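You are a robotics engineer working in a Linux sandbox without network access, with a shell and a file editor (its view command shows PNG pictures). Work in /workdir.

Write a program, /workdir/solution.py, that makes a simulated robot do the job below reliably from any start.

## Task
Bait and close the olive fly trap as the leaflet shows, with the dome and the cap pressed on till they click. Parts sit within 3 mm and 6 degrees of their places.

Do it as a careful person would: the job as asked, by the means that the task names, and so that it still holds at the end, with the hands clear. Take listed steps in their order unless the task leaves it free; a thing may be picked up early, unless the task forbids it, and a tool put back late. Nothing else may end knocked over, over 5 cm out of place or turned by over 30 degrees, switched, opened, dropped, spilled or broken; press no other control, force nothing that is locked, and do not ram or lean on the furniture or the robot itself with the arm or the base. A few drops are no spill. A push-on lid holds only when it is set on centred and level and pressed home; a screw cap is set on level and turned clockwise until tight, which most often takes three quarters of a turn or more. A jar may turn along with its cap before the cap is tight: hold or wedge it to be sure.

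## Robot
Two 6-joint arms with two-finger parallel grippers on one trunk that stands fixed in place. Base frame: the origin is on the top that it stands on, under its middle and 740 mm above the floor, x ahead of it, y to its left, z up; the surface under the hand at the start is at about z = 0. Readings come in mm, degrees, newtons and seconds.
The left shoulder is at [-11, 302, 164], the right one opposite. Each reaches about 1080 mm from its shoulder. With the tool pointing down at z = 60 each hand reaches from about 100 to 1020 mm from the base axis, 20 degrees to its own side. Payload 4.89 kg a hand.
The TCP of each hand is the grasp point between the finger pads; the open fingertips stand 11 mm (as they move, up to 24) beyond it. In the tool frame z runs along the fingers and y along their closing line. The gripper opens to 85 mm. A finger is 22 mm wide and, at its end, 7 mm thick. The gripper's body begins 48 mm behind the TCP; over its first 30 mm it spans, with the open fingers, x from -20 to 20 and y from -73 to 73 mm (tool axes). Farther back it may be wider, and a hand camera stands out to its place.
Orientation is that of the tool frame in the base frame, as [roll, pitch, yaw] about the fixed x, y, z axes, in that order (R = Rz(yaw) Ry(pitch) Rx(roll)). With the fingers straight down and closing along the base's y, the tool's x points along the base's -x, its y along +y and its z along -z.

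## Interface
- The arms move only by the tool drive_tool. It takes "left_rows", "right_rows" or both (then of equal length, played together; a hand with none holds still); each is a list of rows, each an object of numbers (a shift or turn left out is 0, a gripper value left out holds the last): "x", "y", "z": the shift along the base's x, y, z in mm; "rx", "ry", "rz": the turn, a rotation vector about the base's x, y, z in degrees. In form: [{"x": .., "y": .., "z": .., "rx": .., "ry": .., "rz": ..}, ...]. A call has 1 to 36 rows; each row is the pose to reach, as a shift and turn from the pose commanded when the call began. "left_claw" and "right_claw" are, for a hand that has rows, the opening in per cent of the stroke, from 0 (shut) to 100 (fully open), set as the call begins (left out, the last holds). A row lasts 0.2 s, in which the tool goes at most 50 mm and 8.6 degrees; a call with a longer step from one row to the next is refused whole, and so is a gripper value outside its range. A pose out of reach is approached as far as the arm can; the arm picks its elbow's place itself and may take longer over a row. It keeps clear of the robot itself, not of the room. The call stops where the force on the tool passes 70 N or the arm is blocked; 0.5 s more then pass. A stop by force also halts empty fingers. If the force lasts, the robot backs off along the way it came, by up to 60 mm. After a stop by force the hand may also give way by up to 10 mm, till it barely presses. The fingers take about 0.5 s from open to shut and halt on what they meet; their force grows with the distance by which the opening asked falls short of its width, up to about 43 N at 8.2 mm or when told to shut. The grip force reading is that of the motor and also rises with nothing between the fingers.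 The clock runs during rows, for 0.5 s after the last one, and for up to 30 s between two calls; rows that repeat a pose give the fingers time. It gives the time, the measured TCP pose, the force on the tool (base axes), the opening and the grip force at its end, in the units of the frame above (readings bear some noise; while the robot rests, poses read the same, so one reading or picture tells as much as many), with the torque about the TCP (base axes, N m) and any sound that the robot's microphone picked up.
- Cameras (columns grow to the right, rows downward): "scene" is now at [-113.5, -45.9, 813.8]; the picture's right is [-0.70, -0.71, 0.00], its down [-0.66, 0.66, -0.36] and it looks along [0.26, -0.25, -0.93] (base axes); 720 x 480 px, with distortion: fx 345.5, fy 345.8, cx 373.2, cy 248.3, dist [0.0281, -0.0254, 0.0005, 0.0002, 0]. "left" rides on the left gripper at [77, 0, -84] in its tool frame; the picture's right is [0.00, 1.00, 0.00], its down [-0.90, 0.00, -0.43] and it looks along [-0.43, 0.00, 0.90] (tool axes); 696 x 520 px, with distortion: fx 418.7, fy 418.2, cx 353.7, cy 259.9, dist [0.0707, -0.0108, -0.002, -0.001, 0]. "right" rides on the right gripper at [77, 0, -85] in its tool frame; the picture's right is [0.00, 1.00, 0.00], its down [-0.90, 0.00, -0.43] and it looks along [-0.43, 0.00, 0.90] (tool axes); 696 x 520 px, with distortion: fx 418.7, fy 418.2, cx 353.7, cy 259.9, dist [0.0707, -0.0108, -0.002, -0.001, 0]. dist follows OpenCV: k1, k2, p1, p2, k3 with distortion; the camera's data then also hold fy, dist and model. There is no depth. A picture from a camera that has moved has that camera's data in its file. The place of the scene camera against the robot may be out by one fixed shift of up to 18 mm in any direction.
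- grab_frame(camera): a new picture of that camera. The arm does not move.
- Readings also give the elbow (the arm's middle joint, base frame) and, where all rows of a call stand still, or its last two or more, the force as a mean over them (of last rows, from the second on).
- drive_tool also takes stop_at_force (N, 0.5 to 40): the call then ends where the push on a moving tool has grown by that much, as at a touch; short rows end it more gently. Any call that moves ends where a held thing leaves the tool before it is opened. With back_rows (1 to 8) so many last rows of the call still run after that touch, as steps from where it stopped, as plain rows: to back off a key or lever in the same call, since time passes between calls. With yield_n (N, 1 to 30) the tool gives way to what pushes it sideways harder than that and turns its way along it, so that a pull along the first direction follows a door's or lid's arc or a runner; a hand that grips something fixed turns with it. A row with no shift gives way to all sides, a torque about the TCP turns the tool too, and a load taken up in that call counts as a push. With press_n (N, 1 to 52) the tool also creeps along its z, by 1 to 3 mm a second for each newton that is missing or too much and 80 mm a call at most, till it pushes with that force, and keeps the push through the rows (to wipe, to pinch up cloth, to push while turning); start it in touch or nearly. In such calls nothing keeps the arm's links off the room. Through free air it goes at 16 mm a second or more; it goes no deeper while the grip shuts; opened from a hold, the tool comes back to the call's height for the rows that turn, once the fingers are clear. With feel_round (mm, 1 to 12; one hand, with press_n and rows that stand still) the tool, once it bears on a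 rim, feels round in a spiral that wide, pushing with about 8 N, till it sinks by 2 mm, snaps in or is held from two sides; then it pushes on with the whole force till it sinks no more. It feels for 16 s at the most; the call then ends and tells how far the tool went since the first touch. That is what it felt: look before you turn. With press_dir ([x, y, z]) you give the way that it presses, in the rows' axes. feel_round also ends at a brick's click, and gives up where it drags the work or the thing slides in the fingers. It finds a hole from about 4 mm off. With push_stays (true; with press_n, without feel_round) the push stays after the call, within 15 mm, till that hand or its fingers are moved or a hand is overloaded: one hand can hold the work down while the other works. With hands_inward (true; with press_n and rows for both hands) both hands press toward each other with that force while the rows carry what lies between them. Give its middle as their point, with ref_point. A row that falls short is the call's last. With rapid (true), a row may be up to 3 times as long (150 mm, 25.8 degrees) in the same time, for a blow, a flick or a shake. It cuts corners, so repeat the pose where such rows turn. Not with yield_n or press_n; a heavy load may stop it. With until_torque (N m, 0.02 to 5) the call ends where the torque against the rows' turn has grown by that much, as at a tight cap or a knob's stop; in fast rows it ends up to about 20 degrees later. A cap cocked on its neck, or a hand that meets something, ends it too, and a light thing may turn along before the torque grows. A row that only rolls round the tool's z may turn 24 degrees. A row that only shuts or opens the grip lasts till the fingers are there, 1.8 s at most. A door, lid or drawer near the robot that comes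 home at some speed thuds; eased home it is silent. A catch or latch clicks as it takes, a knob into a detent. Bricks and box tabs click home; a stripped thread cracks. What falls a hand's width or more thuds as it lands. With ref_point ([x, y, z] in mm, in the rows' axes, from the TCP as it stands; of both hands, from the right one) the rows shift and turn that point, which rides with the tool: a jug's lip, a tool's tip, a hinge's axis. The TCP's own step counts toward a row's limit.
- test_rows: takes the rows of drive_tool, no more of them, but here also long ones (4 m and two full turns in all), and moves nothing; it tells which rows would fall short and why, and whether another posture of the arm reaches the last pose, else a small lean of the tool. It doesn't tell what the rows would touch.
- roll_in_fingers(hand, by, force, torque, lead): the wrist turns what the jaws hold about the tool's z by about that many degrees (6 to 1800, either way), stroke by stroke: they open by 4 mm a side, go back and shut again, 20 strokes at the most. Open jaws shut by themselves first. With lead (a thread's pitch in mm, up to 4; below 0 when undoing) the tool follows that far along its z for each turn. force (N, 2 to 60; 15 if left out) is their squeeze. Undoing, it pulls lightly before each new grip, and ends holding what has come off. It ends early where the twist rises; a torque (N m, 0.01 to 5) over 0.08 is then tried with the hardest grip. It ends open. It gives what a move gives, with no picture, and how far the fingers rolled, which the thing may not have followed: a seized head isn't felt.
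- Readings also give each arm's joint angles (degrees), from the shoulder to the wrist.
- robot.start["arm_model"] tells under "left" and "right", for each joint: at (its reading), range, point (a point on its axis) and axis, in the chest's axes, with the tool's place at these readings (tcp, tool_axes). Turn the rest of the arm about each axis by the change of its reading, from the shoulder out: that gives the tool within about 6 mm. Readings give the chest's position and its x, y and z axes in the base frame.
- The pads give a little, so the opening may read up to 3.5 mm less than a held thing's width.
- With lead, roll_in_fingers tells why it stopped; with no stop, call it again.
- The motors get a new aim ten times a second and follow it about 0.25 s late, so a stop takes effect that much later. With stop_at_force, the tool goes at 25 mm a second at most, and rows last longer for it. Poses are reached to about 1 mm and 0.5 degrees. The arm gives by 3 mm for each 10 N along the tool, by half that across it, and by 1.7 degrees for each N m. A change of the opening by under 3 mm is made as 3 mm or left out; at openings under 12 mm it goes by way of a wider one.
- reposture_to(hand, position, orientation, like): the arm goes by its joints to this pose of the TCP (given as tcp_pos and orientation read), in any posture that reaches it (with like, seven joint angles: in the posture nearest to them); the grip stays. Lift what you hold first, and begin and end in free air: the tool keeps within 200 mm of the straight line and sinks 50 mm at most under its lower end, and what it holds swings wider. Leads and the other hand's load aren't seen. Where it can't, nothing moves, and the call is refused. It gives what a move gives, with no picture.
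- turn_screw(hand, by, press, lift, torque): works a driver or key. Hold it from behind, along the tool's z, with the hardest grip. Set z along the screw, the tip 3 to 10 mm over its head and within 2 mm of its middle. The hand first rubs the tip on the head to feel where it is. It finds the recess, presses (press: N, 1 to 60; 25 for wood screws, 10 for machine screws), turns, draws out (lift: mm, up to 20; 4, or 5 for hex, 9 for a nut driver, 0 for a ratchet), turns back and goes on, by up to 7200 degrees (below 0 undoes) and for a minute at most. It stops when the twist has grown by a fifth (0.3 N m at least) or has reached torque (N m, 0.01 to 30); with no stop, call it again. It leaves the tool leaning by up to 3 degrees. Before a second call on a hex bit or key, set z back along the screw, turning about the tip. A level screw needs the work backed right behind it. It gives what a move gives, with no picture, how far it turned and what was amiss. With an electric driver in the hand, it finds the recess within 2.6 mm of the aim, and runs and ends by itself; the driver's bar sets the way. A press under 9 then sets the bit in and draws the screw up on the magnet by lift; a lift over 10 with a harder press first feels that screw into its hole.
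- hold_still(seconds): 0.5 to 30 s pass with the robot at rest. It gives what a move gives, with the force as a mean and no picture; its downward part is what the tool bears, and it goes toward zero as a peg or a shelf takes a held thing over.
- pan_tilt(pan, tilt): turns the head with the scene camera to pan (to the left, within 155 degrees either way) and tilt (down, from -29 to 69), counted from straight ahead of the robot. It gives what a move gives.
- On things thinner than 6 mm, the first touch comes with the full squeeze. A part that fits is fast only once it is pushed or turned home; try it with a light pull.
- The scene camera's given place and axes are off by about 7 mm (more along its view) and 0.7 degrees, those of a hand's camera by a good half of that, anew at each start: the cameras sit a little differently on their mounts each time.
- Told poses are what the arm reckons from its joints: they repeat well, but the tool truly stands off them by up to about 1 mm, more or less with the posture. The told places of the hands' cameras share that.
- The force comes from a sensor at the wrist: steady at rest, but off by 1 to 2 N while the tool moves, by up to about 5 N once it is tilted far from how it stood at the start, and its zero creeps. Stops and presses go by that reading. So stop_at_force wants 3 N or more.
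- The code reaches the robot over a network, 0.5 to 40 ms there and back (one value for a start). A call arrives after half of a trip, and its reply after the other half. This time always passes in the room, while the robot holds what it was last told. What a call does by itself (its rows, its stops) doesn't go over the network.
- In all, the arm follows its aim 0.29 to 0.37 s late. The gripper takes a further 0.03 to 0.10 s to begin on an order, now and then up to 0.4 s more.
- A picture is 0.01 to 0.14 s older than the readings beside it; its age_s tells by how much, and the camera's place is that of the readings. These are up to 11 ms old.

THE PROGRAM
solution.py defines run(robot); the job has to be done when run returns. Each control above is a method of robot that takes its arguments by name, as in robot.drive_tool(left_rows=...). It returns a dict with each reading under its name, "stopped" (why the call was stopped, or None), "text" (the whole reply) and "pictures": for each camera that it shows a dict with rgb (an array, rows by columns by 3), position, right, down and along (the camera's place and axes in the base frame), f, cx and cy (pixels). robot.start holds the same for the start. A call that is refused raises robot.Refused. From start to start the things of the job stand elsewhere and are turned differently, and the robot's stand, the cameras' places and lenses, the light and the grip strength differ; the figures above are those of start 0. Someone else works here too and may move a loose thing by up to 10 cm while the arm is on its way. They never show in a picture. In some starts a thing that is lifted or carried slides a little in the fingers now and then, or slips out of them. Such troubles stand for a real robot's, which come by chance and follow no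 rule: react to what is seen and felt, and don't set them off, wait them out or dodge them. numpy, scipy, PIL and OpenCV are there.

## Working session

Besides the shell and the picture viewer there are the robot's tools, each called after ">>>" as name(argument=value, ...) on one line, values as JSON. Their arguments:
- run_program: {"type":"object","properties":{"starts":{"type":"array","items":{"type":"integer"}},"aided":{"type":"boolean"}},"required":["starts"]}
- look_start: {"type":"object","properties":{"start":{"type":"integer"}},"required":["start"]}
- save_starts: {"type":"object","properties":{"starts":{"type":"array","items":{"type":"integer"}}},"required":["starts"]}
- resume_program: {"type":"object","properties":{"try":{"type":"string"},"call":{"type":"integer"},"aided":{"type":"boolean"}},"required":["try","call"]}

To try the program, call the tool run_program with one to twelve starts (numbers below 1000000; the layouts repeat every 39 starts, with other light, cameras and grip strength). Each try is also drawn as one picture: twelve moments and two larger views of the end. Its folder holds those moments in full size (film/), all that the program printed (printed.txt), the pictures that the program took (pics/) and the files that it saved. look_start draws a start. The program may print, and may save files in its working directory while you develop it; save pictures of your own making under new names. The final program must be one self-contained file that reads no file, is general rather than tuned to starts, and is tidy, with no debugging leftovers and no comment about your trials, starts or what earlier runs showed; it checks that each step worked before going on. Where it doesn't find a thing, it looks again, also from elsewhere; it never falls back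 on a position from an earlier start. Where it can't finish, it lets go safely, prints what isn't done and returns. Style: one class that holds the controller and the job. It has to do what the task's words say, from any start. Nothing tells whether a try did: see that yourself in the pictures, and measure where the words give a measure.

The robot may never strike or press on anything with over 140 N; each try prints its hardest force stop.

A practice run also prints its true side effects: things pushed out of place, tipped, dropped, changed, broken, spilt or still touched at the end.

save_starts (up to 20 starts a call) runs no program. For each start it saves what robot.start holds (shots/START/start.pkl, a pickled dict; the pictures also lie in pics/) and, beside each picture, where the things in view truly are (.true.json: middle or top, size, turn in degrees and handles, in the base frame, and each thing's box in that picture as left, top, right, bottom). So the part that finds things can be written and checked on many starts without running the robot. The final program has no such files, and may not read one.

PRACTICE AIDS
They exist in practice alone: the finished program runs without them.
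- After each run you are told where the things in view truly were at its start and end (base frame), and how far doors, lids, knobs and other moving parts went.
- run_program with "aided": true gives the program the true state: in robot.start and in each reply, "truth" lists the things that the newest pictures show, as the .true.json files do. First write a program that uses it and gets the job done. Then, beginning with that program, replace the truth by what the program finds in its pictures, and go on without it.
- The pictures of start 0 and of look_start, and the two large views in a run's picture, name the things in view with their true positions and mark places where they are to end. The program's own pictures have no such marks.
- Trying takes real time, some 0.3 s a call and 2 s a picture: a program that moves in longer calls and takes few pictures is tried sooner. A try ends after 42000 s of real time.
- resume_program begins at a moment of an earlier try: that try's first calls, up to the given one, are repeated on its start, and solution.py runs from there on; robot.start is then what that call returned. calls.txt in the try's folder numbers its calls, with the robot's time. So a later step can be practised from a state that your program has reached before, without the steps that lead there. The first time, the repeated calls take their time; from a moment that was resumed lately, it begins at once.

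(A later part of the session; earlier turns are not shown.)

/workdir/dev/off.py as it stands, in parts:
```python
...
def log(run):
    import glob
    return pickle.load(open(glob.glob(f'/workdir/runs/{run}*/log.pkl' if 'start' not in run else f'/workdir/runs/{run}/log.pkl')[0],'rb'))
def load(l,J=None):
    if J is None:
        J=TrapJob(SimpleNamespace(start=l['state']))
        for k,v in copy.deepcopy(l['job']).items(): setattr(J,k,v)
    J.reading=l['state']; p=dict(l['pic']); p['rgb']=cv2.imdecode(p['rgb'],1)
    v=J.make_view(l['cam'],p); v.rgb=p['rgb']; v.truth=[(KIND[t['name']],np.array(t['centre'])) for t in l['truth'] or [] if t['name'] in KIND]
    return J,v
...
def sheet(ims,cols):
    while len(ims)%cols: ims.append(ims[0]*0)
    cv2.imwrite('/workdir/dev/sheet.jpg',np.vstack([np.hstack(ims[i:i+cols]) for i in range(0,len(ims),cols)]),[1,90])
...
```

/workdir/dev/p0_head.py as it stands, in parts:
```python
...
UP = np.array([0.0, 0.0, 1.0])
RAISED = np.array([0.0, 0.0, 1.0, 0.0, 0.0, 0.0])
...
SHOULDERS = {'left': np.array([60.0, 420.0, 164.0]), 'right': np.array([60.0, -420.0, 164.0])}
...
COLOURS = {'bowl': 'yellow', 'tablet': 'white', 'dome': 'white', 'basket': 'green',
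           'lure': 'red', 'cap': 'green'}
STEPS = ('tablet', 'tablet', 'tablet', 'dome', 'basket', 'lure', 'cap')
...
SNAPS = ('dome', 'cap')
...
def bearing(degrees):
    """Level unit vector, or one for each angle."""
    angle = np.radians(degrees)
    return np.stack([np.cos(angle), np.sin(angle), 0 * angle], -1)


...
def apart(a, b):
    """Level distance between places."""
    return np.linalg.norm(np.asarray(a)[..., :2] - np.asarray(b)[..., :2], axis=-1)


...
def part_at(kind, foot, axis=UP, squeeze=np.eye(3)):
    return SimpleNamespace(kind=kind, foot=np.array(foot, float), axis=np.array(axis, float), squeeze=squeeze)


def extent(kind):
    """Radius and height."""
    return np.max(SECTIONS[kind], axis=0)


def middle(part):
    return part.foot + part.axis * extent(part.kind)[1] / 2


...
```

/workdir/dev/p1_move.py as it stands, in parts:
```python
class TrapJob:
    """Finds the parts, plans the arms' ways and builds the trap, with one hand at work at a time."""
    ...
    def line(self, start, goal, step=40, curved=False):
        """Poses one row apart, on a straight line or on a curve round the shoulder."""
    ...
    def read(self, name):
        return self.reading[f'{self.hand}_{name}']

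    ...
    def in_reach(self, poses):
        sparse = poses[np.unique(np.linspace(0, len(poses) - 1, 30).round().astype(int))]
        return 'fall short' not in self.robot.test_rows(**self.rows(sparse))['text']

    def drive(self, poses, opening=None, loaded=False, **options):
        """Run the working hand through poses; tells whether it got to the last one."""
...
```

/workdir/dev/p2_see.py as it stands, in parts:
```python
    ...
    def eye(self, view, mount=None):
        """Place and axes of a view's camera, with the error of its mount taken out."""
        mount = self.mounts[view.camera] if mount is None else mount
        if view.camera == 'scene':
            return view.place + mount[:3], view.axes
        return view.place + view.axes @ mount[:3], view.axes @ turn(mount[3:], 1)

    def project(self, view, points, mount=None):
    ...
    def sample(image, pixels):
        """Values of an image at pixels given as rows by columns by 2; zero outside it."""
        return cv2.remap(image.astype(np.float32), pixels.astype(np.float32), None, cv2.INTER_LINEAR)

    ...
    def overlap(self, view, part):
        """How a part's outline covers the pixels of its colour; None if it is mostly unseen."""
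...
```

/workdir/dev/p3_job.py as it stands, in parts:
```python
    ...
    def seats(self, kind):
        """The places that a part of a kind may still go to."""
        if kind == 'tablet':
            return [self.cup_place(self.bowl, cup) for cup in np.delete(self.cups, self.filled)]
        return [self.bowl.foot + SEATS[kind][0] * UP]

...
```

```bash
cd /workdir/dev; cat > ctx.sh <<'EOF'
#!/bin/bash
# ctx.sh run before after [filter]: lines round each first-level setback
grep -vE "${4:-^   stock|^LOOK}" /workdir/runs/$1/dbg.txt | cut -c1-200 | awk -v b=$2 -v f=$3 '{a[NR]=$0} /^ !! advance/{s[++k]=NR} END{last=0; for(j=1;j<=k&&j<=5;j++){for(i=s[j]-b;i<=s[j]+f;i++) if(i>last&&i<=NR){print a[i]; last=i}; print "-----"}}'
EOF
chmod +x ctx.sh; ./ctx.sh 022_start24 12 3
```

```text
  #105 t130.3 l n10 [118.1, -178.3, 151.0] [-179.9, -0.1, -45.0] F [0.3, -0.1, -0.4] o 36.4 0.1  
   fit tablet [ 115.6 -175.8    0. ] d [-0.1 -0.1  0. ] tilt [0. 0.] sup 0.94 n64
  #108 t132.6 l n7 [117.6, -177.9, 60.5] [-179.9, -0.1, -45.0] F [0.3, 0.3, 0.4] o 36.4 0.1  
   fit tablet [ 115.9 -176.2    0. ] d [ 0.3 -0.4  0. ] tilt [0. 0.] sup 0.99 n67
  #110 t134.0 l n3 [118.3, -178.6, 60.7] [-179.9, -0.1, -45.0] F [0.5, 0.5, 0.0] o 36.4 0.0  
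  #111 t136.3 l n8 [118.3, -178.7, 34.4] [-179.9, -0.1, -45.0] F [0.2, -0.2, 0.1] o 36.4 0.1  
  #112 t138.0 l n4 [118.2, -178.6, 34.5] [-179.9, -0.1, -45.0] F [0.5, 0.0, -0.7] o 20.0 43.9  
  #113 t139.2 l n3 [118.3, -178.2, 49.8] [-179.9, -0.1, -45.0] F [0.1, 0.4, -0.6] o 20.0 44.0  
ADVANCE left tablet #113
SEAT left #113
  #115 t140.7 l n19 [133.3, -216.7, 96.0] [-179.9, 0.1, -29.7] F [-0.2, 0.4, 0.0] o 7.1 0.1  stopped in row 5 (left hand): the held thing left the tool; the commanded pose is now the measured one
 !! seat the tablet slipped out of the fingers
 !! advance the tablet slipped out of the fingers
STAND_BACK left #115
  #117 t143.4 l n10 [133.0, -216.6, 299.9] [180.0, -0.2, -45.0] F [0.6, 0.1, -0.5] o 7.1 0.0  
ADVANCE left tablet #120
-----
   fit tablet [ 103.  -153.3   10. ] d [ 0.7 -1.  -0. ] tilt [ 73.4 -52.1] sup 0.53 n35
   fit tablet [ 107.  -170.4   10. ] d [ 0.4 -3.2  0. ] tilt [-60.6 -66.6] sup 1.00 n68
   fit tablet [  90.7 -155.6   10. ] d [3.2 0.6 0. ] tilt [60.8 66.3] sup 1.00 n68
   fit tablet [ 106.7 -170.7   10. ] d [4.1 0.6 0. ] tilt [-62.9 -64.4] sup 0.99 n67
   fit tablet [  90.9 -155.4   10. ] d [-0.6 -3.2  0. ] tilt [62.5 64.8] sup 1.00 n68
   fit tablet [  88.5 -165.9   10. ] d [ 0.9  1.  -0. ] tilt [-52.5  73.1] sup 0.68 n46
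   fit tablet [ 106.4 -153.1   10. ] d [-0.2  2.8 -0. ] tilt [ 52.4 -73.2] sup 0.66 n45
   fit tablet [  98.7 -173.1   10. ] d [ 1.8 -0.3 -0. ] tilt [-89.6   8.5] sup 0.50 n34
   fit tablet [ 100.2 -151.1   10. ] d [ 3.2 -0.3 -0. ] tilt [89.9 -5. ] sup 0.47 n32
   fit tablet [  88.9 -160.9   10. ] d [ 2.8  0.4 -0. ] tilt [-1.3 90. ] sup 0.46 n31
   fit tablet [ 110.9 -160.7   10. ] d [ 2.8  0.6 -0. ] tilt [  0.6 -90. ] sup 0.46 n31
 !! pick the tablet does not rest as it seemed to
 !! advance the tablet does not rest as it seemed to
STAND_BACK left #125
  #127 t152.4 l n8 [99.4, -163.9, 300.0] [179.9, 0.3, -45.0] F [0.4, 0.3, -0.2] o 36.0 0.0  
ADVANCE left tablet #130
-----
   fit bowl [ 239.2 -391.3    0. ] d [ 0.4 -0.   0. ] tilt [0. 0.] sup 0.88 n276
   fit cup [ 212.5 -426.4    4. ] d [ 0.3 -0.4  0. ] tilt [0. 0.] sup 0.72 n86
  VETO left hand would fall short: row 5 (row 5: the arm would meet the robot's body; short by 5.0 mm and 0.0 degrees; no clear posture reaches the last pose from here; it does with the tool turned by
  VETO left hand would fall short: row 5 (row 5: the arm would meet the robot's body; short by 5.0 mm and 0.0 degrees; no clear posture reaches the last pose from here; it does with the tool turned by
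  VETO left hand would fall short: row 5 (row 5: the arm would meet the robot's body; short by 5.0 mm and 0.0 degrees; no clear posture reaches the last pose from here; it does with the tool turned by
MAKE_ROOM left  #171
  #173 t213.7 l n20 [356.2, 89.1, 594.2] [-179.8, -0.1, 147.1] F [0.5, 0.0, -0.2] o 19.6 43.9  
  #174 t215.1 l n4 [364.3, 115.7, 620.0] [-179.9, 0.0, 152.0] F [0.3, 0.7, -0.4] o 19.6 43.8  
  #176 t219.8 r n20 [261.8, -834.1, 510.5] [-179.8, 0.2, 98.9] F [-0.2, 0.1, -1.1] o 85.3 0.1  
  #177 t224.5 r n20 [489.4, -255.2, 574.5] [-179.8, 0.0, -176.3] F [-0.3, -0.8, -0.6] o 85.3 0.0  
  #178 t227.4 r n11 [324.0, -43.0, 600.2] [180.0, -0.1, -142.0] F [0.5, -0.7, -0.6] o 85.3 0.1  
 !! seat there is no clear way for the arm
 !! advance there is no clear way for the arm
STAND_BACK left #178
  #180 t231.2 l n13 [364.6, 115.8, 300.6] [179.7, 0.1, 165.1] F [0.3, 0.6, 0.1] o 19.6 43.9  
ADVANCE left tablet #183
-----
   fit dome [ 429.9 -331.8    0. ] d [-2.8  0.5  0. ] tilt [0. 0.] sup 0.87 n277
  #274 t349.0 l n7 [429.8, -331.7, 130.2] [179.8, 0.2, 165.1] F [0.1, 1.2, 0.2] o 60.3 0.0  
   fit dome [ 429.6 -331.6    0. ] d [-0.3  0.3  0. ] tilt [0. 0.] sup 0.77 n241
  #276 t350.5 l n3 [429.8, -331.7, 130.2] [179.8, 0.2, 165.1] F [0.1, 1.3, 0.8] o 60.3 0.2  
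  #277 t352.6 l n7 [429.6, -331.2, 108.3] [-180.0, -0.3, 165.1] F [0.5, 0.7, 0.7] o 60.3 0.1  
  #278 t354.2 l n4 [429.5, -331.2, 108.6] [-180.0, -0.3, 165.1] F [-0.1, 0.9, 1.1] o 44.0 43.8  
  #279 t355.5 l n3 [429.8, -331.1, 123.2] [-180.0, -0.3, 165.1] F [0.0, 1.6, -0.6] o 44.0 44.0  
ADVANCE left dome #279
SEAT left #279
  #281 t358.6 l n12 [162.2, -286.8, 179.0] [-179.7, 0.5, 126.9] F [4.4, 7.0, 13.6] o 44.0 43.9  
  #282 t359.9 l n3 [197.5, -294.6, 188.3] [179.8, -0.4, 132.6] F [0.1, 0.8, -1.0] o 44.0 43.4  
 !! seat the arm was held up on its way
 !! advance the arm was held up on its way
STAND_BACK left #282
  #284 t362.3 l n9 [197.1, -294.5, 300.2] [-179.9, 0.0, 165.0] F [0.0, 1.1, -0.7] o 44.0 43.8  
ADVANCE left dome #287
-----
```

```bash
cd /workdir/dev; grep -nE "^LOOK|   fit (bowl|cup)|stock" ../runs/022_start19/dbg.txt | awk -F: '$1>95 && $1<175' | cut -c1-230 | head -40; grep -n "SEAT right #84" -A8 ../runs/022_start19/dbg.txt | cut -c1-250
```

```text
98:LOOK 19 right #72 bowl[234,-225,22] tablet[397,-154,11] tablet[273,-205,15] tablet[162,-379,11] basket[91,-95,19] lure[370,-104,22] dome[415,-519,48] cap[539,-314,29]
99:   fit bowl [ 234.4 -225.9    0. ] d [0.2 0.1 0. ] tilt [0. 0.] sup 0.87 n264
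100:   fit cup [ 197.4 -202.1    4. ] d [0.3 0.5 0. ] tilt [0. 0.] sup 0.95 n119
101:   fit cup [ 232.4 -269.9    4. ] d [-0.5 -0.   0. ] tilt [0. 0.] sup 0.82 n102
106:LOOK 20 scene #74 bowl[234,-225,22] tablet[397,-154,11] tablet[273,-205,15] tablet[162,-379,11] basket[91,-95,19] lure[370,-104,22] dome[415,-519,48] cap[539,-314,29]
107:   stock bowl(234,-226)~1 tablet(163,-376)~15 lure(369,-105)~16 tablet(564,-145)~25 dome(415,-514)~26 tablet(396,-151)~27 cap(537,-312)~29 basket(87,-94)~38
111:LOOK 21 right #77 bowl[234,-225,22] tablet[397,-154,11] tablet[273,-205,15] tablet[162,-379,11] basket[91,-95,19] lure[370,-104,22] dome[415,-519,48] cap[539,-314,29]
112:   stock bowl(234,-226)~1 tablet(398,-154)~9 lure(371,-105)~10 tablet(163,-376)~16 tablet(564,-145)~26 dome(415,-514)~27 cap(537,-312)~30 basket(87,-94)~39
115:LOOK 22 right #80 bowl[234,-225,22] tablet[397,-154,11] tablet[273,-205,15] tablet[162,-379,11] basket[91,-95,19] lure[370,-104,22] dome[415,-519,48] cap[539,-314,29]
116:   stock bowl(234,-226)~1 tablet(398,-155)~2 lure(371,-105)~11 tablet(163,-376)~17 tablet(564,-145)~27 dome(415,-514)~28 cap(537,-312)~31 basket(87,-94)~40
125:LOOK 23 right #87 bowl[234,-225,22] tablet[274,-205,80] tablet[273,-205,15] tablet[162,-379,11] basket[91,-95,19] lure[370,-104,22] dome[415,-519,48] cap[539,-314,29]
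128:   fit bowl [ 234.3 -225.8    0. ] d [-0.1  0.1  0. ] tilt [0. 0.] sup 0.89 n278
129:   fit cup [ 197.3 -202.     4. ] d [0.3 0.5 0. ] tilt [0. 0.] sup 0.93 n118
130:   fit cup [ 232.3 -269.8    4. ] d [-0.5 -0.   0. ] tilt [0. 0.] sup 0.79 n99
137:LOOK 24 right #93 bowl[234,-225,22] tablet[272,-205,278] tablet[274,-205,15] tablet[162,-379,11] basket[91,-95,19] lure[370,-104,22] dome[415,-519,48] cap[539,-314,29]
138:   stock bowl(234,-226)~1 lure(371,-105)~12 cap(540,-315)~17 tablet(163,-376)~18 basket(90,-95)~19 tablet(564,-145)~28 dome(415,-514)~29
139:LOOK 25 scene #95 bowl[234,-225,22] tablet[272,-205,278] tablet[274,-205,15] tablet[162,-379,11] basket[91,-95,19] lure[370,-104,22] dome[415,-519,48] cap[539,-314,29]
140:   stock bowl(234,-226)~1 lure(371,-105)~13 cap(540,-315)~18 tablet(163,-376)~19 basket(90,-95)~20 tablet(564,-145)~29 dome(415,-514)~30
147:LOOK 26 right #98 bowl[234,-225,22] tablet[272,-206,278] tablet[274,-205,15] tablet[162,-379,11] basket[91,-95,19] lure[370,-104,22] dome[415,-519,48] cap[539,-314,29]
148:   stock bowl(234,-226)~1 lure(371,-105)~14 cap(540,-315)~17 basket(90,-94)~18 tablet(163,-376)~20 tablet(564,-145)~30 dome(415,-514)~31
149:LOOK 27 scene #100 bowl[234,-225,22] tablet[272,-206,278] tablet[274,-205,15] tablet[162,-379,11] basket[91,-95,19] lure[370,-104,22] dome[415,-519,48] cap[539,-314,29]
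150:   stock bowl(234,-226)~1 lure(371,-105)~15 cap(540,-315)~18 basket(90,-94)~19 tablet(163,-376)~21 tablet(564,-145)~31 dome(415,-514)~32
154:LOOK 28 right #103 bowl[234,-225,22] tablet[399,-209,71] tablet[274,-205,15] tablet[162,-379,11] basket[91,-95,19] lure[370,-104,22] dome[415,-519,48] cap[539,-314,29]
168:LOOK 29 scene #113 bowl[234,-225,22] tablet[399,-209,11] tablet[274,-205,15] tablet[162,-379,11] basket[91,-95,19] lure[370,-104,22] dome[415,-519,48] cap[539,-314,29]
169:   stock bowl(234,-226)~1 tablet(400,-210)~11 lure(371,-105)~16 cap(540,-315)~19 basket(90,-94)~20 tablet(163,-376)~22 tablet(564,-145)~32 dome(415,-514)~33
173:LOOK 30 right #116 bowl[234,-225,22] tablet[399,-209,11] tablet[274,-205,15] tablet[162,-379,11] basket[91,-95,19] lure[370,-104,22] dome[415,-519,48] cap[539,-314,29]
174:   stock bowl(234,-226)~1 tablet(400,-209)~9 lure(371,-104)~10 cap(541,-315)~12 basket(90,-94)~21 tablet(163,-376)~23 tablet(564,-145)~33 dome(415,-514)~34
123:SEAT right #84
124-  #86 t96.0 r n14 [271.0, -206.9, 103.2] [179.8, 0.2, -152.7] F [-1.0, -0.1, -0.3] o 20.0 49.4  
125-LOOK 23 right #87 bowl[234,-225,22] tablet[274,-205,80] tablet[273,-205,15] tablet[162,-379,11] basket[91,-95,19] lure[370,-104,22] dome[415,-519,48] cap[539,-314,29]
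126-FIT_HELD right  #87
127-   held True tablet [-3.8 -0.6 34.2] [0.  0.2] mid [ 274.8 -205.5   80. ]
128-   fit bowl [ 234.3 -225.8    0. ] d [-0.1  0.1  0. ] tilt [0. 0.] sup 0.89 n278
129-   fit cup [ 197.3 -202.     4. ] d [0.3 0.5 0. ] tilt [0. 0.] sup 0.93 n118
130-   fit cup [ 232.3 -269.8    4. ] d [-0.5 -0.   0. ] tilt [0. 0.] sup 0.79 n99
131-  #89 t98.0 r n6 [270.3, -206.4, 59.4] [179.9, 0.4, -152.7] F [-2.6, -2.1, 15.7] o 20.0 49.7  
```

```bash
cd /workdir/dev; grep -n "#28[0-2] \|#27[89] " ../runs/022_start24/dbg.txt | cut -c1-150; grep -E "^LOOK" ../runs/022_start24/dbg.txt | sed -n '50,58p' | cut -c1-200; ./ctx.sh 022_start27 14 2 | cut -c1-170
```

```text
416:  #278 t354.2 l n4 [429.5, -331.2, 108.6] [-180.0, -0.3, 165.1] F [-0.1, 0.9, 1.1] o 44.0 43.8  
417:  #279 t355.5 l n3 [429.8, -331.1, 123.2] [-180.0, -0.3, 165.1] F [0.0, 1.6, -0.6] o 44.0 44.0  
420:  #281 t358.6 l n12 [162.2, -286.8, 179.0] [-179.7, 0.5, 126.9] F [4.4, 7.0, 13.6] o 44.0 43.9  
421:  #282 t359.9 l n3 [197.5, -294.6, 188.3] [179.8, -0.4, 132.6] F [0.1, 0.8, -1.0] o 44.0 43.4  
LOOK 49 right #237 bowl[239,-391,22] tablet[212,-426,15] tablet[282,-396,15] tablet[221,-350,15] basket[286,-38,19] lure[284,-284,22] dome[542,-474,48] cap[241,-124,29]
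LOOK 50 right #240 bowl[239,-391,22] tablet[212,-426,15] tablet[282,-396,15] tablet[221,-350,15] basket[286,-38,19] lure[284,-284,22] dome[542,-474,48] cap[241,-124,29]
LOOK 51 scene #242 bowl[239,-391,22] tablet[212,-426,15] tablet[282,-396,15] tablet[221,-350,15] basket[286,-38,19] lure[284,-284,22] dome[542,-474,48] cap[241,-124,29]
LOOK 52 right #245 bowl[239,-391,22] tablet[212,-426,15] tablet[282,-396,15] tablet[221,-350,15] basket[286,-38,19] lure[284,-284,22] dome[542,-474,48] cap[241,-124,29]
LOOK 53 right #248 bowl[239,-391,22] tablet[212,-426,15] tablet[282,-396,15] tablet[221,-350,15] basket[286,-38,19] lure[284,-284,22] dome[542,-474,48] cap[241,-124,29]
LOOK 54 right #255 bowl[239,-391,22] tablet[212,-426,15] tablet[282,-396,15] tablet[221,-350,15] basket[286,-38,19] lure[284,-284,22] dome[429,-331,107] cap[241,-124,29]
LOOK 55 scene #265 bowl[239,-391,22] tablet[212,-426,15] tablet[282,-396,15] tablet[221,-350,15] basket[286,-38,19] lure[284,-284,22] dome[430,-331,48] cap[241,-124,29]
LOOK 56 left #272 bowl[239,-391,22] tablet[212,-426,15] tablet[282,-396,15] tablet[221,-350,15] basket[286,-38,19] lure[284,-284,22] dome[430,-331,48] cap[241,-124,29]
LOOK 57 left #275 bowl[239,-391,22] tablet[212,-426,15] tablet[282,-396,15] tablet[221,-350,15] basket[286,-38,19] lure[284,-284,22] dome[430,-331,48] cap[241,-124,29]
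MAKE_ROOM right  #150
  #152 t188.6 l n20 [363.3, 116.2, 618.7] [-180.0, 0.1, 152.1] F [0.1, -0.4, -0.7] o 68.1 0.0  
  #153 t189.5 l n1 [364.3, 116.0, 619.6] [-180.0, 0.1, 152.1] F [-0.2, -0.1, -0.5] o 68.1 0.1  
CALIBRATE right basket #153
  #155 t194.3 r n20 [275.6, -771.9, 358.0] [-179.7, 0.3, 77.2] F [0.4, 0.6, 0.2] o 85.2 0.0  
  #156 t199.1 r n20 [365.7, -224.9, 260.9] [179.9, 0.1, 139.5] F [-0.3, 0.1, 0.1] o 85.2 0.1  
  #157 t203.1 r n16 [50.5, -90.3, 197.9] [-179.8, 0.0, 179.9] F [0.7, 0.7, -0.7] o 85.2 0.1  
  #160 t205.4 r n7 [50.5, -90.5, 97.9] [179.8, -0.1, 165.2] F [-0.2, 0.2, -0.3] o 85.2 0.0  
  #163 t209.9 r n18 [50.4, -90.5, 97.7] [179.9, 0.0, -90.1] F [0.2, 0.6, 0.0] o 85.2 0.0  
  #166 t214.1 r n17 [50.4, -90.5, 98.0] [179.8, 0.0, -0.2] F [-0.1, 0.8, 0.2] o 85.2 0.1  
   fit basket [ 49.6 -86.7   0. ] d [-0.7  3.5  0. ] tilt [0. 0.] sup 0.28 n161
   fit basket [ 49.1 -82.6   0. ] d [-0.5  4.1  0. ] tilt [0. 0.] sup 0.37 n211
 !! calibrate the views of the basket do not agree
 !! bring the views of the basket do not agree
 !! advance the views of the basket do not agree
STAND_BACK right #167
  #169 t218.2 r n14 [50.1, -89.9, 299.7] [-179.9, -0.3, -74.8] F [0.3, 0.7, -0.1] o 85.2 0.0  
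-----
  #225 t288.5 l n3 [389.5, -103.3, 123.4] [179.9, 0.2, 164.9] F [0.4, 0.4, -0.8] o 44.1 55.3  
ADVANCE left dome #225
SEAT left #225
  #227 t292.1 l n14 [77.7, -237.2, 172.4] [180.0, 0.0, 149.8] F [0.0, 0.4, 0.2] o 44.1 54.8  
FIT_HELD left  #228
   held True dome [  0.5  -0.1 108.8] [0.  0.3] mid [  77.5 -237.2  111.3]
   fit bowl [ 188.8 -303.5    0. ] d [-1.6 -1.3  0. ] tilt [0. 0.] sup 0.77 n92
  #230 t294.6 l n8 [188.9, -303.0, 172.9] [-179.9, 0.6, 149.8] F [-0.3, 0.6, -0.4] o 43.5 55.2  
  #231 t296.6 l n6 [188.7, -302.8, 157.4] [-179.9, 0.5, 149.8] F [0.1, 0.4, -0.3] o 43.5 55.0  
LOWER left   #231
  #232 t297.5 l n1 [188.8, -303.7, 156.9] [-179.8, 0.7, 149.8] F [-0.4, 0.7, 2.5] o 43.5 54.9  
   -> lower 14.125771768381497 push 2.8
  #233 t299.0 l n4 [188.8, -303.6, 162.9] [180.0, 0.1, 150.3] F [-0.3, 0.4, -1.1] o 43.5 54.7  
 !! seat the dome did not go home
 !! advance the dome did not go home
STAND_BACK left #233
  #235 t301.4 l n8 [188.8, -303.5, 300.0] [179.9, -0.3, 165.1] F [0.0, 0.8, -1.0] o 43.5 55.0  
-----
```

```bash
cd /workdir/dev; sed -n 98,105p ../runs/022_start19/dbg.txt | cut -c1-150; cat > t.py <<'EOF'
from off import *
L=log('022_start24'); ims=[]
for i in (55,58,59):
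    J,v=load(L[i]); im=np.ascontiguousarray(v.rgb[:,:,::-1]); print(i,v.camera,L[i]['tag'],v.place)
    for z in (0,70):
        for q in J.project(v,np.array([60,-420,z])+80*bearing(np.arange(0,360,10))): cv2.circle(im,tuple(q.round().astype(int)),1,(255,0,255) if z else (0,0,255),-1)
    c=J.project(v,np.array([60,-420,50.])); print(c)
    s=3 if v.camera=='scene' else 1.3
    M=np.array([[s,0,300-s*c[0]],[0,s,300-s*c[1]]]); ims.append(cv2.warpAffine((255*(im/255.)**.6).astype(np.uint8),M,(600,600),flags=cv2.INTER_CUBIC))
sheet(ims,3)
EOF
python3 t.py
```

```text
LOOK 19 right #72 bowl[234,-225,22] tablet[397,-154,11] tablet[273,-205,15] tablet[162,-379,11] basket[91,-95,19] lure[370,-104,22] dome[415,-519,48] 
   fit bowl [ 234.4 -225.9    0. ] d [0.2 0.1 0. ] tilt [0. 0.] sup 0.87 n264
   fit cup [ 197.4 -202.1    4. ] d [0.3 0.5 0. ] tilt [0. 0.] sup 0.95 n119
   fit cup [ 232.4 -269.9    4. ] d [-0.5 -0.   0. ] tilt [0. 0.] sup 0.82 n102
   fit tablet [ 274.3 -205.4    3.4] d [ 0.8  0.3 -0.6] tilt [ 0.1 -0.9] sup 0.71 n48
   fit tablet [ 197.3 -201.9    3.9] d [-0.   0.3 -0.1] tilt [2.6 0.2] sup 0.72 n49
   fit tablet [ 232.  -269.4    4.8] d [-0.3  0.5  0.8] tilt [-0.7 -1. ] sup 0.63 n43
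ADVANCE right tablet #72
55 scene #265 [-83.3   0.1 822.2]
[555.45 351.28]
58 left #285 [ 123.1 -274.9  384.2]
[128.43  18.13]
59 scene #287 [-83.3  -0.  822.2]
[555.4  351.28]
```

View /workdir/dev/sheet.jpg

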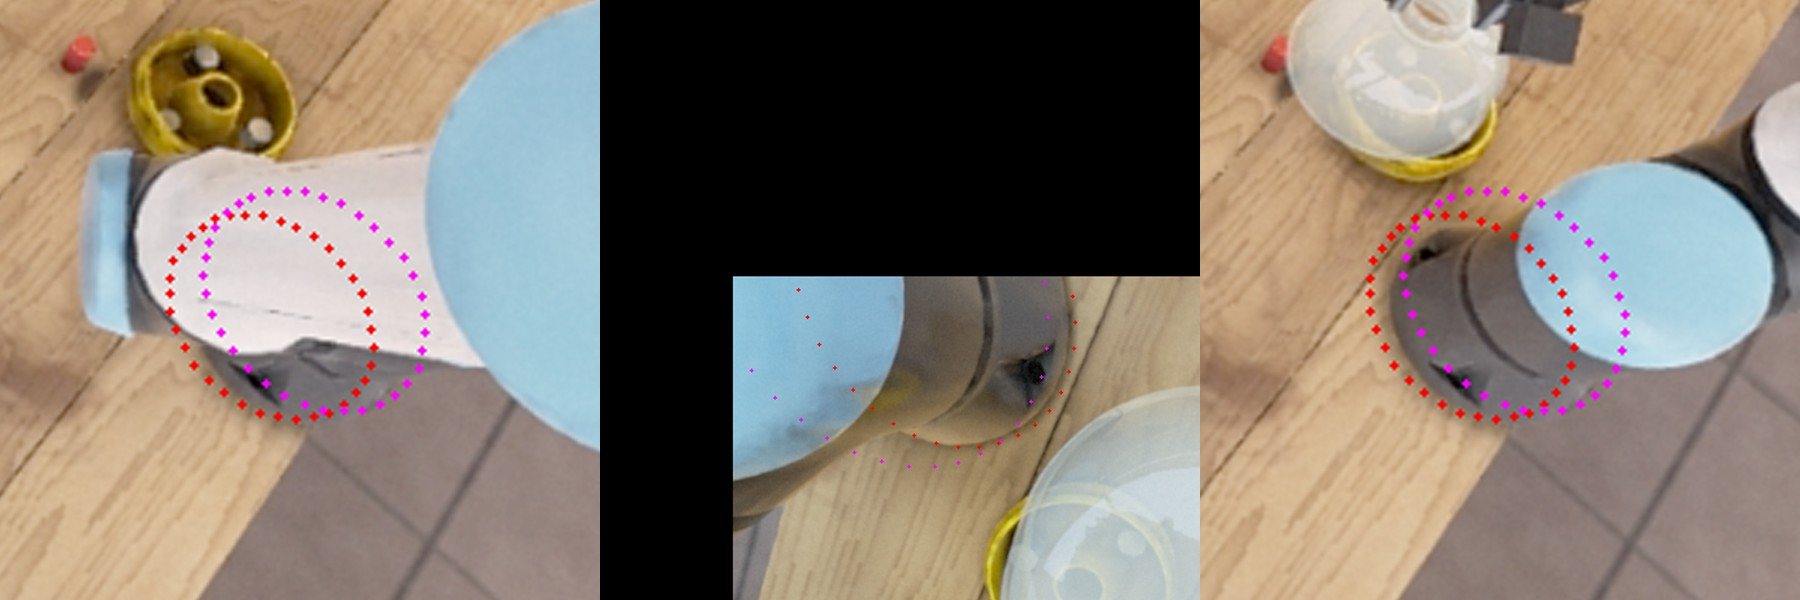

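```bash
cd /workdir/dev; grep -B3 -m1 "held up" ../runs/019_start13/dbg.txt | cut -c1-220; cat > t.py <<'EOF'
from off import *
import glob,re
from collections import defaultdict
R=defaultdict(list)
for d in sorted(glob.glob('/workdir/runs/02[02]_start*'))+sorted(glob.glob('/workdir/runs/019_start*')):
    try: L=pickle.load(open(d+'/log.pkl','rb'))
    except Exception: continue
    for i,l in enumerate(L):
        j=l['job']
        if l['cam']=='scene' or not j['bowl'] or j['hand']!=l['cam'] or len(j['done'])>=6: continue
        kind=STEPS[len(j['done'])]
        pos=np.array(l['state'][l['cam']+'_tcp_pos'])
        if kind in SNAPS or apart(pos,j['bowl'].foot)>60 or j['held'] or not j['mounts'][l['cam']].any(): continue
        if not hasattr(j['bowl'],'squeeze'): j['bowl'].squeeze=np.eye(3)
        J,v=load(l)
        for seat in J.seats(kind):
            p=part_at(kind,seat); c=J.overlap(v,p)
            there=any(k==kind and np.linalg.norm(t-middle(p))<6 for k,t in v.truth)
            top=p.foot+extent(kind)[1]*UP+np.concatenate([r*bearing(np.arange(0,360,20)) for r in ((14,17,19) if kind=='basket' else (2,5,8))])
            px=J.project(v,top)[None]; fr=J.sample(v.open,px)>.99
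            R[kind,there].append((np.nan if c is None else c.score, J.sample(v.masks[COLOURS[kind]],px)[fr].mean() if fr.any() else np.nan, fr.mean(),d[-11:],i))
for k,v in R.items():
    a=np.array([x[:3] for x in v]); print(k,len(v),'score',np.nanpercentile(a[:,0],[0,5,50,95,100]),'top',np.nanpercentile(a[:,1],[0,5,50,95,100]),'free',np.percentile(a[:,2],[0,5,50]),np.isnan(a).sum(0))
    print('   ',sorted(v,key=lambda x:x[1]*(1 if k[1] else -1))[:2])
EOF
python3 t.py 2>&1 | sed 's/np.float..(\([-0-9.]\{1,5\}\)[0-9]*)/\1/g'
```

```text
('tablet', True) 48 score [0.2  0.27 0.65 0.78 0.82] top [0.24 0.46 1.   1.   1.  ] free [1. 1. 1.] [0 0 0]
    [(0.197, 0.235, 1.0, '/020_start7', 20), (0.219, 0.339, 1.0, '022_start27', 19)]
('tablet', False) 83 score [0. 0. 0. 0. 0.] top [0. 0. 0. 0. 0.] free [1. 1. 1.] [0 0 0]
    [(0.0, 0.0, 1.0, '020_start12', 13), (0.0, 0.0, 1.0, '020_start12', 13)]
('basket', True) 15 score [0.78 0.79 0.83 0.87 0.87] top [1. 1. 1. 1. 1.] free [1. 1. 1.] [0 0 0]
    [(0.776, 1.0, 1.0, '020_start12', 41), (0.818, 1.0, 1.0, '020_start13', 49)]
('lure', True) 13 score [0.58 0.6  0.64 0.67 0.68] top [1. 1. 1. 1. 1.] free [1. 1. 1.] [0 0 0]
    [(0.576, 1.0, 1.0, '020_start12', 46), (0.635, 1.0, 1.0, '020_start13', 54)]
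('basket', False) 8 score [0. 0. 0. 0. 0.] top [0. 0. 0. 0. 0.] free [1. 1. 1.] [0 0 0]
    [(0.0, 0.0, 1.0, '/019_start1', 32), (0.0, 0.0, 1.0, '019_start10', 33)]
('lure', False) 8 score [0. 0. 0. 0. 0.] top [0. 0. 0. 0. 0.] free [1. 1. 1.] [0 0 0]
    [(0.0, 0.0, 1.0, '/019_start1', 36), (0.0, 0.0, 1.0, '019_start10', 37)]
```

```bash
cd /workdir/dev; grep -B3 -m1 '!!' ../runs/019_start13/dbg.txt | cut -c1-220; grep -E "^  #.* r n" ../runs/022_start24/dbg.txt | tail -3 | cut -c1-150; ./ctx.sh 022_start21 12 2 "^   stock|^LOOK|fit tablet" | cut -c1-170
```

```text
  #109 t132.0 l n2 [-3.2, -256.9, 48.9] [-180.0, -0.2, 75.0] F [0.1, 0.0, -0.4] o 19.9 52.1  
SEAT left #109
  VETO left hand would fall short: row 6, 7, 8, 9, 10, 11, 12, 13, 14, 15, 16 (row 6: the arm would meet the other arm; short by 11.0 mm and 3.0 degrees; another posture of the arm reaches the last pose)
 !! seat there is no clear way for the arm
  #267 t335.9 r n20 [245.8, -796.2, 309.9] [180.0, -0.5, 32.1] F [-0.4, -0.6, -0.1] o 60.1 0.0  
  #268 t340.6 r n20 [-316.8, -683.8, 450.2] [179.9, -0.1, 18.1] F [-0.7, -0.6, -0.8] o 60.1 0.0  
  #269 t341.9 r n3 [-316.5, -684.1, 450.1] [-180.0, -0.1, 18.1] F [-0.5, -0.9, -0.7] o 60.1 0.1  
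  VETO left hand would fall short: row 3, 4, 5, 6 (row 3: the arm would meet the other arm; short by 32.0 mm and 5.0 degrees; no clear posture reaches the last pose from 
  VETO left hand would fall short: row 3, 4, 5, 6 (row 3: the arm would meet the other arm; short by 32.0 mm and 5.0 degrees; no clear posture reaches the last pose from 
  VETO left hand would fall short: row 2, 3, 4, 5 (row 2: the arm would meet the other arm; short by 4.0 mm and 1.0 degrees; no clear posture reaches the last pose from h
MAKE_ROOM left  #157
  VETO left hand would fall short: row 3, 4, 5, 6 (row 3: the arm would meet the other arm; short by 29.0 mm and 5.0 degrees; no clear posture reaches the last pose from 
  VETO left hand would fall short: row 3, 4, 5, 6 (row 3: the arm would meet the other arm; short by 29.0 mm and 5.0 degrees; no clear posture reaches the last pose from 
  VETO left hand would fall short: row 3, 4, 5, 6 (row 3: the arm would meet the other arm; short by 9.0 mm and 2.0 degrees; no clear posture reaches the last pose from h
MAKE_ROOM left  #160
  VETO left hand would fall short: row 3, 4, 5, 6, 7 (row 3: the arm would meet the other arm; short by 15.0 mm and 5.0 degrees; no clear posture reaches the last pose fr
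  VETO left hand would fall short: row 3, 4, 5, 6, 7 (row 3: the arm would meet the other arm; short by 15.0 mm and 5.0 degrees; no clear posture reaches the last pose fr
  VETO left hand would fall short: row 5, 6, 7 (row 5: the arm would meet the robot's body; short by 12.0 mm and 6.0 degrees; no clear posture reaches the last pose from 
 !! pick there is no clear way for the arm
 !! advance there is no clear way for the arm
STAND_BACK left #163
  #165 t153.3 l n20 [363.9, 116.5, 620.0] [-179.9, 0.3, 151.8] F [0.1, -0.3, 0.1] o 36.3 0.1  
-----
  #293 t296.2 r n1 [243.7, -226.6, 161.5] [-179.9, 0.5, -177.0] F [0.3, -1.2, 0.5] o 42.2 43.9  
  #294 t297.0 r n1 [243.2, -226.8, 157.1] [-179.8, 1.1, -177.0] F [0.6, -0.3, 0.5] o 42.2 43.9  
  #295 t297.8 r n1 [243.9, -226.7, 154.7] [179.6, 0.6, -177.0] F [0.3, -0.3, 0.7] o 42.2 43.6  
  #296 t298.7 r n1 [244.2, -226.6, 153.3] [-179.9, 0.6, -176.9] F [-0.5, 0.2, 2.4] o 42.2 43.7  
  #297 t299.5 r n1 [244.0, -226.9, 153.1] [179.8, 1.0, -177.0] F [2.2, 1.9, 8.6] o 42.2 44.1  
   -> lower 0.3260751614674575 push 8.4
  #298 t300.5 r n2 [243.4, -226.8, 153.0] [179.9, 1.1, -177.0] F [1.5, -0.1, 4.4] o 42.2 43.9  
  #299 t302.1 r n4 [243.1, -226.9, 152.1] [179.9, 1.1, -177.0] F [0.5, 0.0, 0.7] o 57.0 0.1  
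  #300 t303.8 r n5 [243.3, -227.7, 202.5] [179.9, 1.1, -177.0] F [0.4, -0.5, -0.4] o 57.0 0.1  
   fit dome [ 244.2 -226.7   34. ] d [0.2 0.  0. ] tilt [0. 0.] sup 0.50 n158
   fit dome [ 244.2 -226.7   34. ] d [-0.3  0.   0. ] tilt [0. 0.] sup 0.50 n159
 !! seat the trap is not to be seen where it was
 !! advance the trap is not to be seen where it was
STAND_BACK right #301
  #303 t306.0 r n7 [243.3, -227.4, 299.3] [-179.9, -0.1, -165.0] F [0.1, -0.9, 0.1] o 57.0 0.1  
-----
ADVANCE right basket #306
SEARCH right basket #306
SURVEY right  #306
MAKE_ROOM left  #306
  #308 t310.8 r n12 [214.9, -199.1, 599.4] [180.0, -0.3, -142.1] F [0.5, -0.5, 0.5] o 57.0 0.0  
  #310 t312.4 l n5 [364.1, 116.3, 620.1] [-179.8, -0.2, 151.8] F [-0.3, -0.4, -0.2] o 24.4 0.0  
  #315 t317.4 r n13 [504.0, -300.8, 449.6] [-179.8, 0.1, 178.0] F [-0.3, 0.3, 0.4] o 57.0 0.0  
  #320 t322.0 r n12 [476.8, -614.1, 449.9] [179.7, 0.1, 138.2] F [0.2, -0.1, 0.6] o 57.0 0.1  
  #325 t326.7 r n12 [254.0, -837.5, 449.8] [179.9, 0.0, 97.9] F [0.5, -0.3, 0.5] o 57.0 0.1  
  #330 t331.4 r n12 [-59.1, -863.7, 450.0] [-179.9, 0.1, 58.1] F [0.8, 0.3, 0.1] o 57.0 0.0  
  #335 t336.1 r n12 [-316.9, -684.3, 449.9] [-179.9, -0.2, 18.0] F [0.0, -0.2, 0.6] o 57.0 0.0  
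 !! search the basket is not in sight
 !! advance the basket is not in sight
STAND_BACK right #342
  #344 t345.4 r n15 [-316.8, -683.9, 299.7] [180.0, -0.1, -59.8] F [-0.2, 0.1, 0.4] o 57.0 0.0  
-----
```

```bash
cd /workdir/dev; grep -n -B4 "slipped\|stopped in" ../runs/019_start13/dbg.txt | cut -c1-250 | head -12;  grep -B3 "held up" ../runs/020_start*/dbg.txt | cut -c1-200 | head; python3 off.py 2 1 022_start24:58,60
```

```text
291-  #199 t244.4 l n5 [177.4, -342.1, 177.5] [-179.9, -0.1, 161.1] F [27.8, 14.8, 43.5] o 44.1 53.6  
292- !! seat the arm was stopped: None
293-SEAT left #199
294-  VETO left hand would fall short: row 2, 3, 4 (row 2: the arm would meet the other arm; short by 4.0 mm and 0.0 degrees; no clear posture reaches the last pose from here; it does with the tool turned by [-14.0, 5.0, 0.0] degrees about the base a
295:  #202 t246.6 l n7 [176.6, -314.7, 152.7] [-178.1, -1.8, 146.3] F [-0.1, -0.1, 2.3] o 32.5 0.8  stopped in row 6 (left hand): the held thing left the tool; the commanded pose is now the measured one
296: !! seat the dome slipped out of the fingers
```

View /workdir/dev/sheet.jpg

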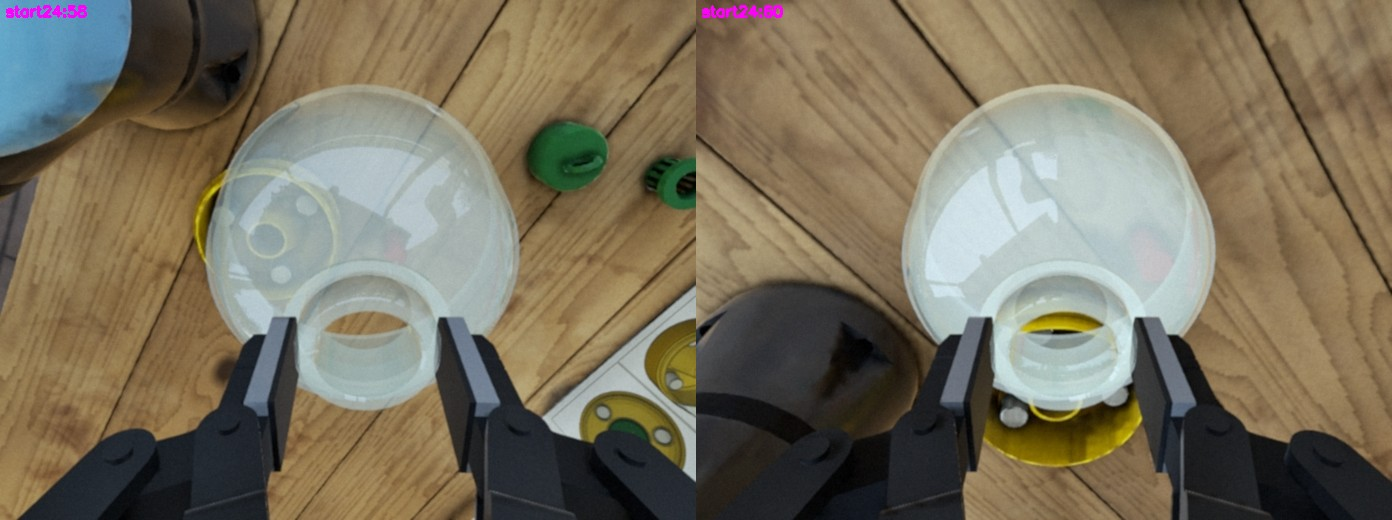

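```bash
cd /workdir/dev; grep -nE "^ *(278|279|280|281)\b" ../runs/022_start24/calls.txt | cut -c1-160; cat > probe.py <<'EOF'
def run(robot):
    J=TrapJob(robot); J.hand='left'; sh=SHOULDERS['right']
    a=J.aims['left']; J.drive(J.line(a,a+RAISED*130))
    for b in (5,30,52,75,100):
        for r in (190,172,160,148):
            P=np.array([*(sh+r*bearing(b))[:2],250,0,0,-30]); L=J.line(J.aims['left'],P)
            if not J.in_reach(np.r_[L,J.line(P,P-RAISED*90)]): print(b,r,'veto'); continue
            J.drive(np.r_[L,[P]*2])
            ok=J.drive(J.line(P,P-RAISED*92,5),stop_at_force=4)
            print(b,r,'free' if ok else 'HIT',round(J.read('tcp_pos')[2]-108.8),'' if ok else J.read('ft_force'))
            J.drive(J.line(J.aims['left'],P))
EOF
cat p0_head.py p1_move.py p2_see.py p3_job.py probe.py > ../solution.py
```

```text
278:278 354.2 s drive_tool
279:279 355.5 s drive_tool
280:280 355.5 s test_rows
281:281 358.6 s drive_tool
```

>>> resume_program(try="runs/022_start24", call=279, aided=true)

```text
start 24: the program ran to its end; ended at 492 s after 81 calls; force stops 0; side effects: trap dome is still touched; picture: runs/023_start24/film.png
truly, at the start (base frame, mm): fly trap bowl middle [239.0, -393.0, 22.0], turned -36.0 degrees; bait tablet middle [116.0, -176.0, 11.0], turned 45.0 degrees; bait tablet middle [372.0, -255.0, 11.0], turned -179.0 degrees; bait tablet middle [183.0, -247.0, 11.0], turned 63.0 degrees; lure basket middle [286.0, -38.0, 19.0], turned 154.0 degrees; scent lure middle [284.0, -284.0, 22.0], turned 102.0 degrees; clear trap dome middle [542.0, -474.0, 48.0], turned -106.0 degrees; hanger cap middle [241.0, -124.0, 29.0], turned 94.0 degrees; leaflet middle [484.0, 56.0, 133.0], turned -47.0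 degrees
truly, at the end (base frame, mm): fly trap bowl middle [239.0, -391.0, 22.0], turned -37.0 degrees; bait tablet middle [282.0, -396.0, 15.0], turned -67.0 degrees; lure basket middle [286.0, -38.0, 19.0], turned 154.0 degrees; scent lure middle [284.0, -284.0, 22.0], turned 102.0 degrees; clear trap dome middle [32.0, -273.0, 189.0], turned -130.0 degrees; hanger cap middle [241.0, -124.0, 29.0], turned 94.0 degrees
5 190 free 49 
5 172 free 49 
5 160 HIT 71 [0.2, 1.0, -0.3]
5 148 HIT 70 [-0.1, 1.8, -0.3]
30 190 free 49 
30 172 free 50 
30 160 HIT 71 [0.4, 1.9, -0.6]
30 148 HIT 71 [1.3, 1.7, 0.1]
52 190 free 49 
52 172 free 49 
52 160 HIT 73 [0.0, 1.6, -0.3]
52 148 HIT 74 [-0.2, 1.3, -0.7]
75 190 free 49 
75 172 free 50 
75 160 free 49 
75 148 HIT 75 [0.0, 1.1, 0.2]
100 190 free 49 
100 172 free 49 
100 160 HIT 77 [0.1, 1.4, 0.5]
100 148 HIT 77 [-0.7, 1.7, 1.5]
```

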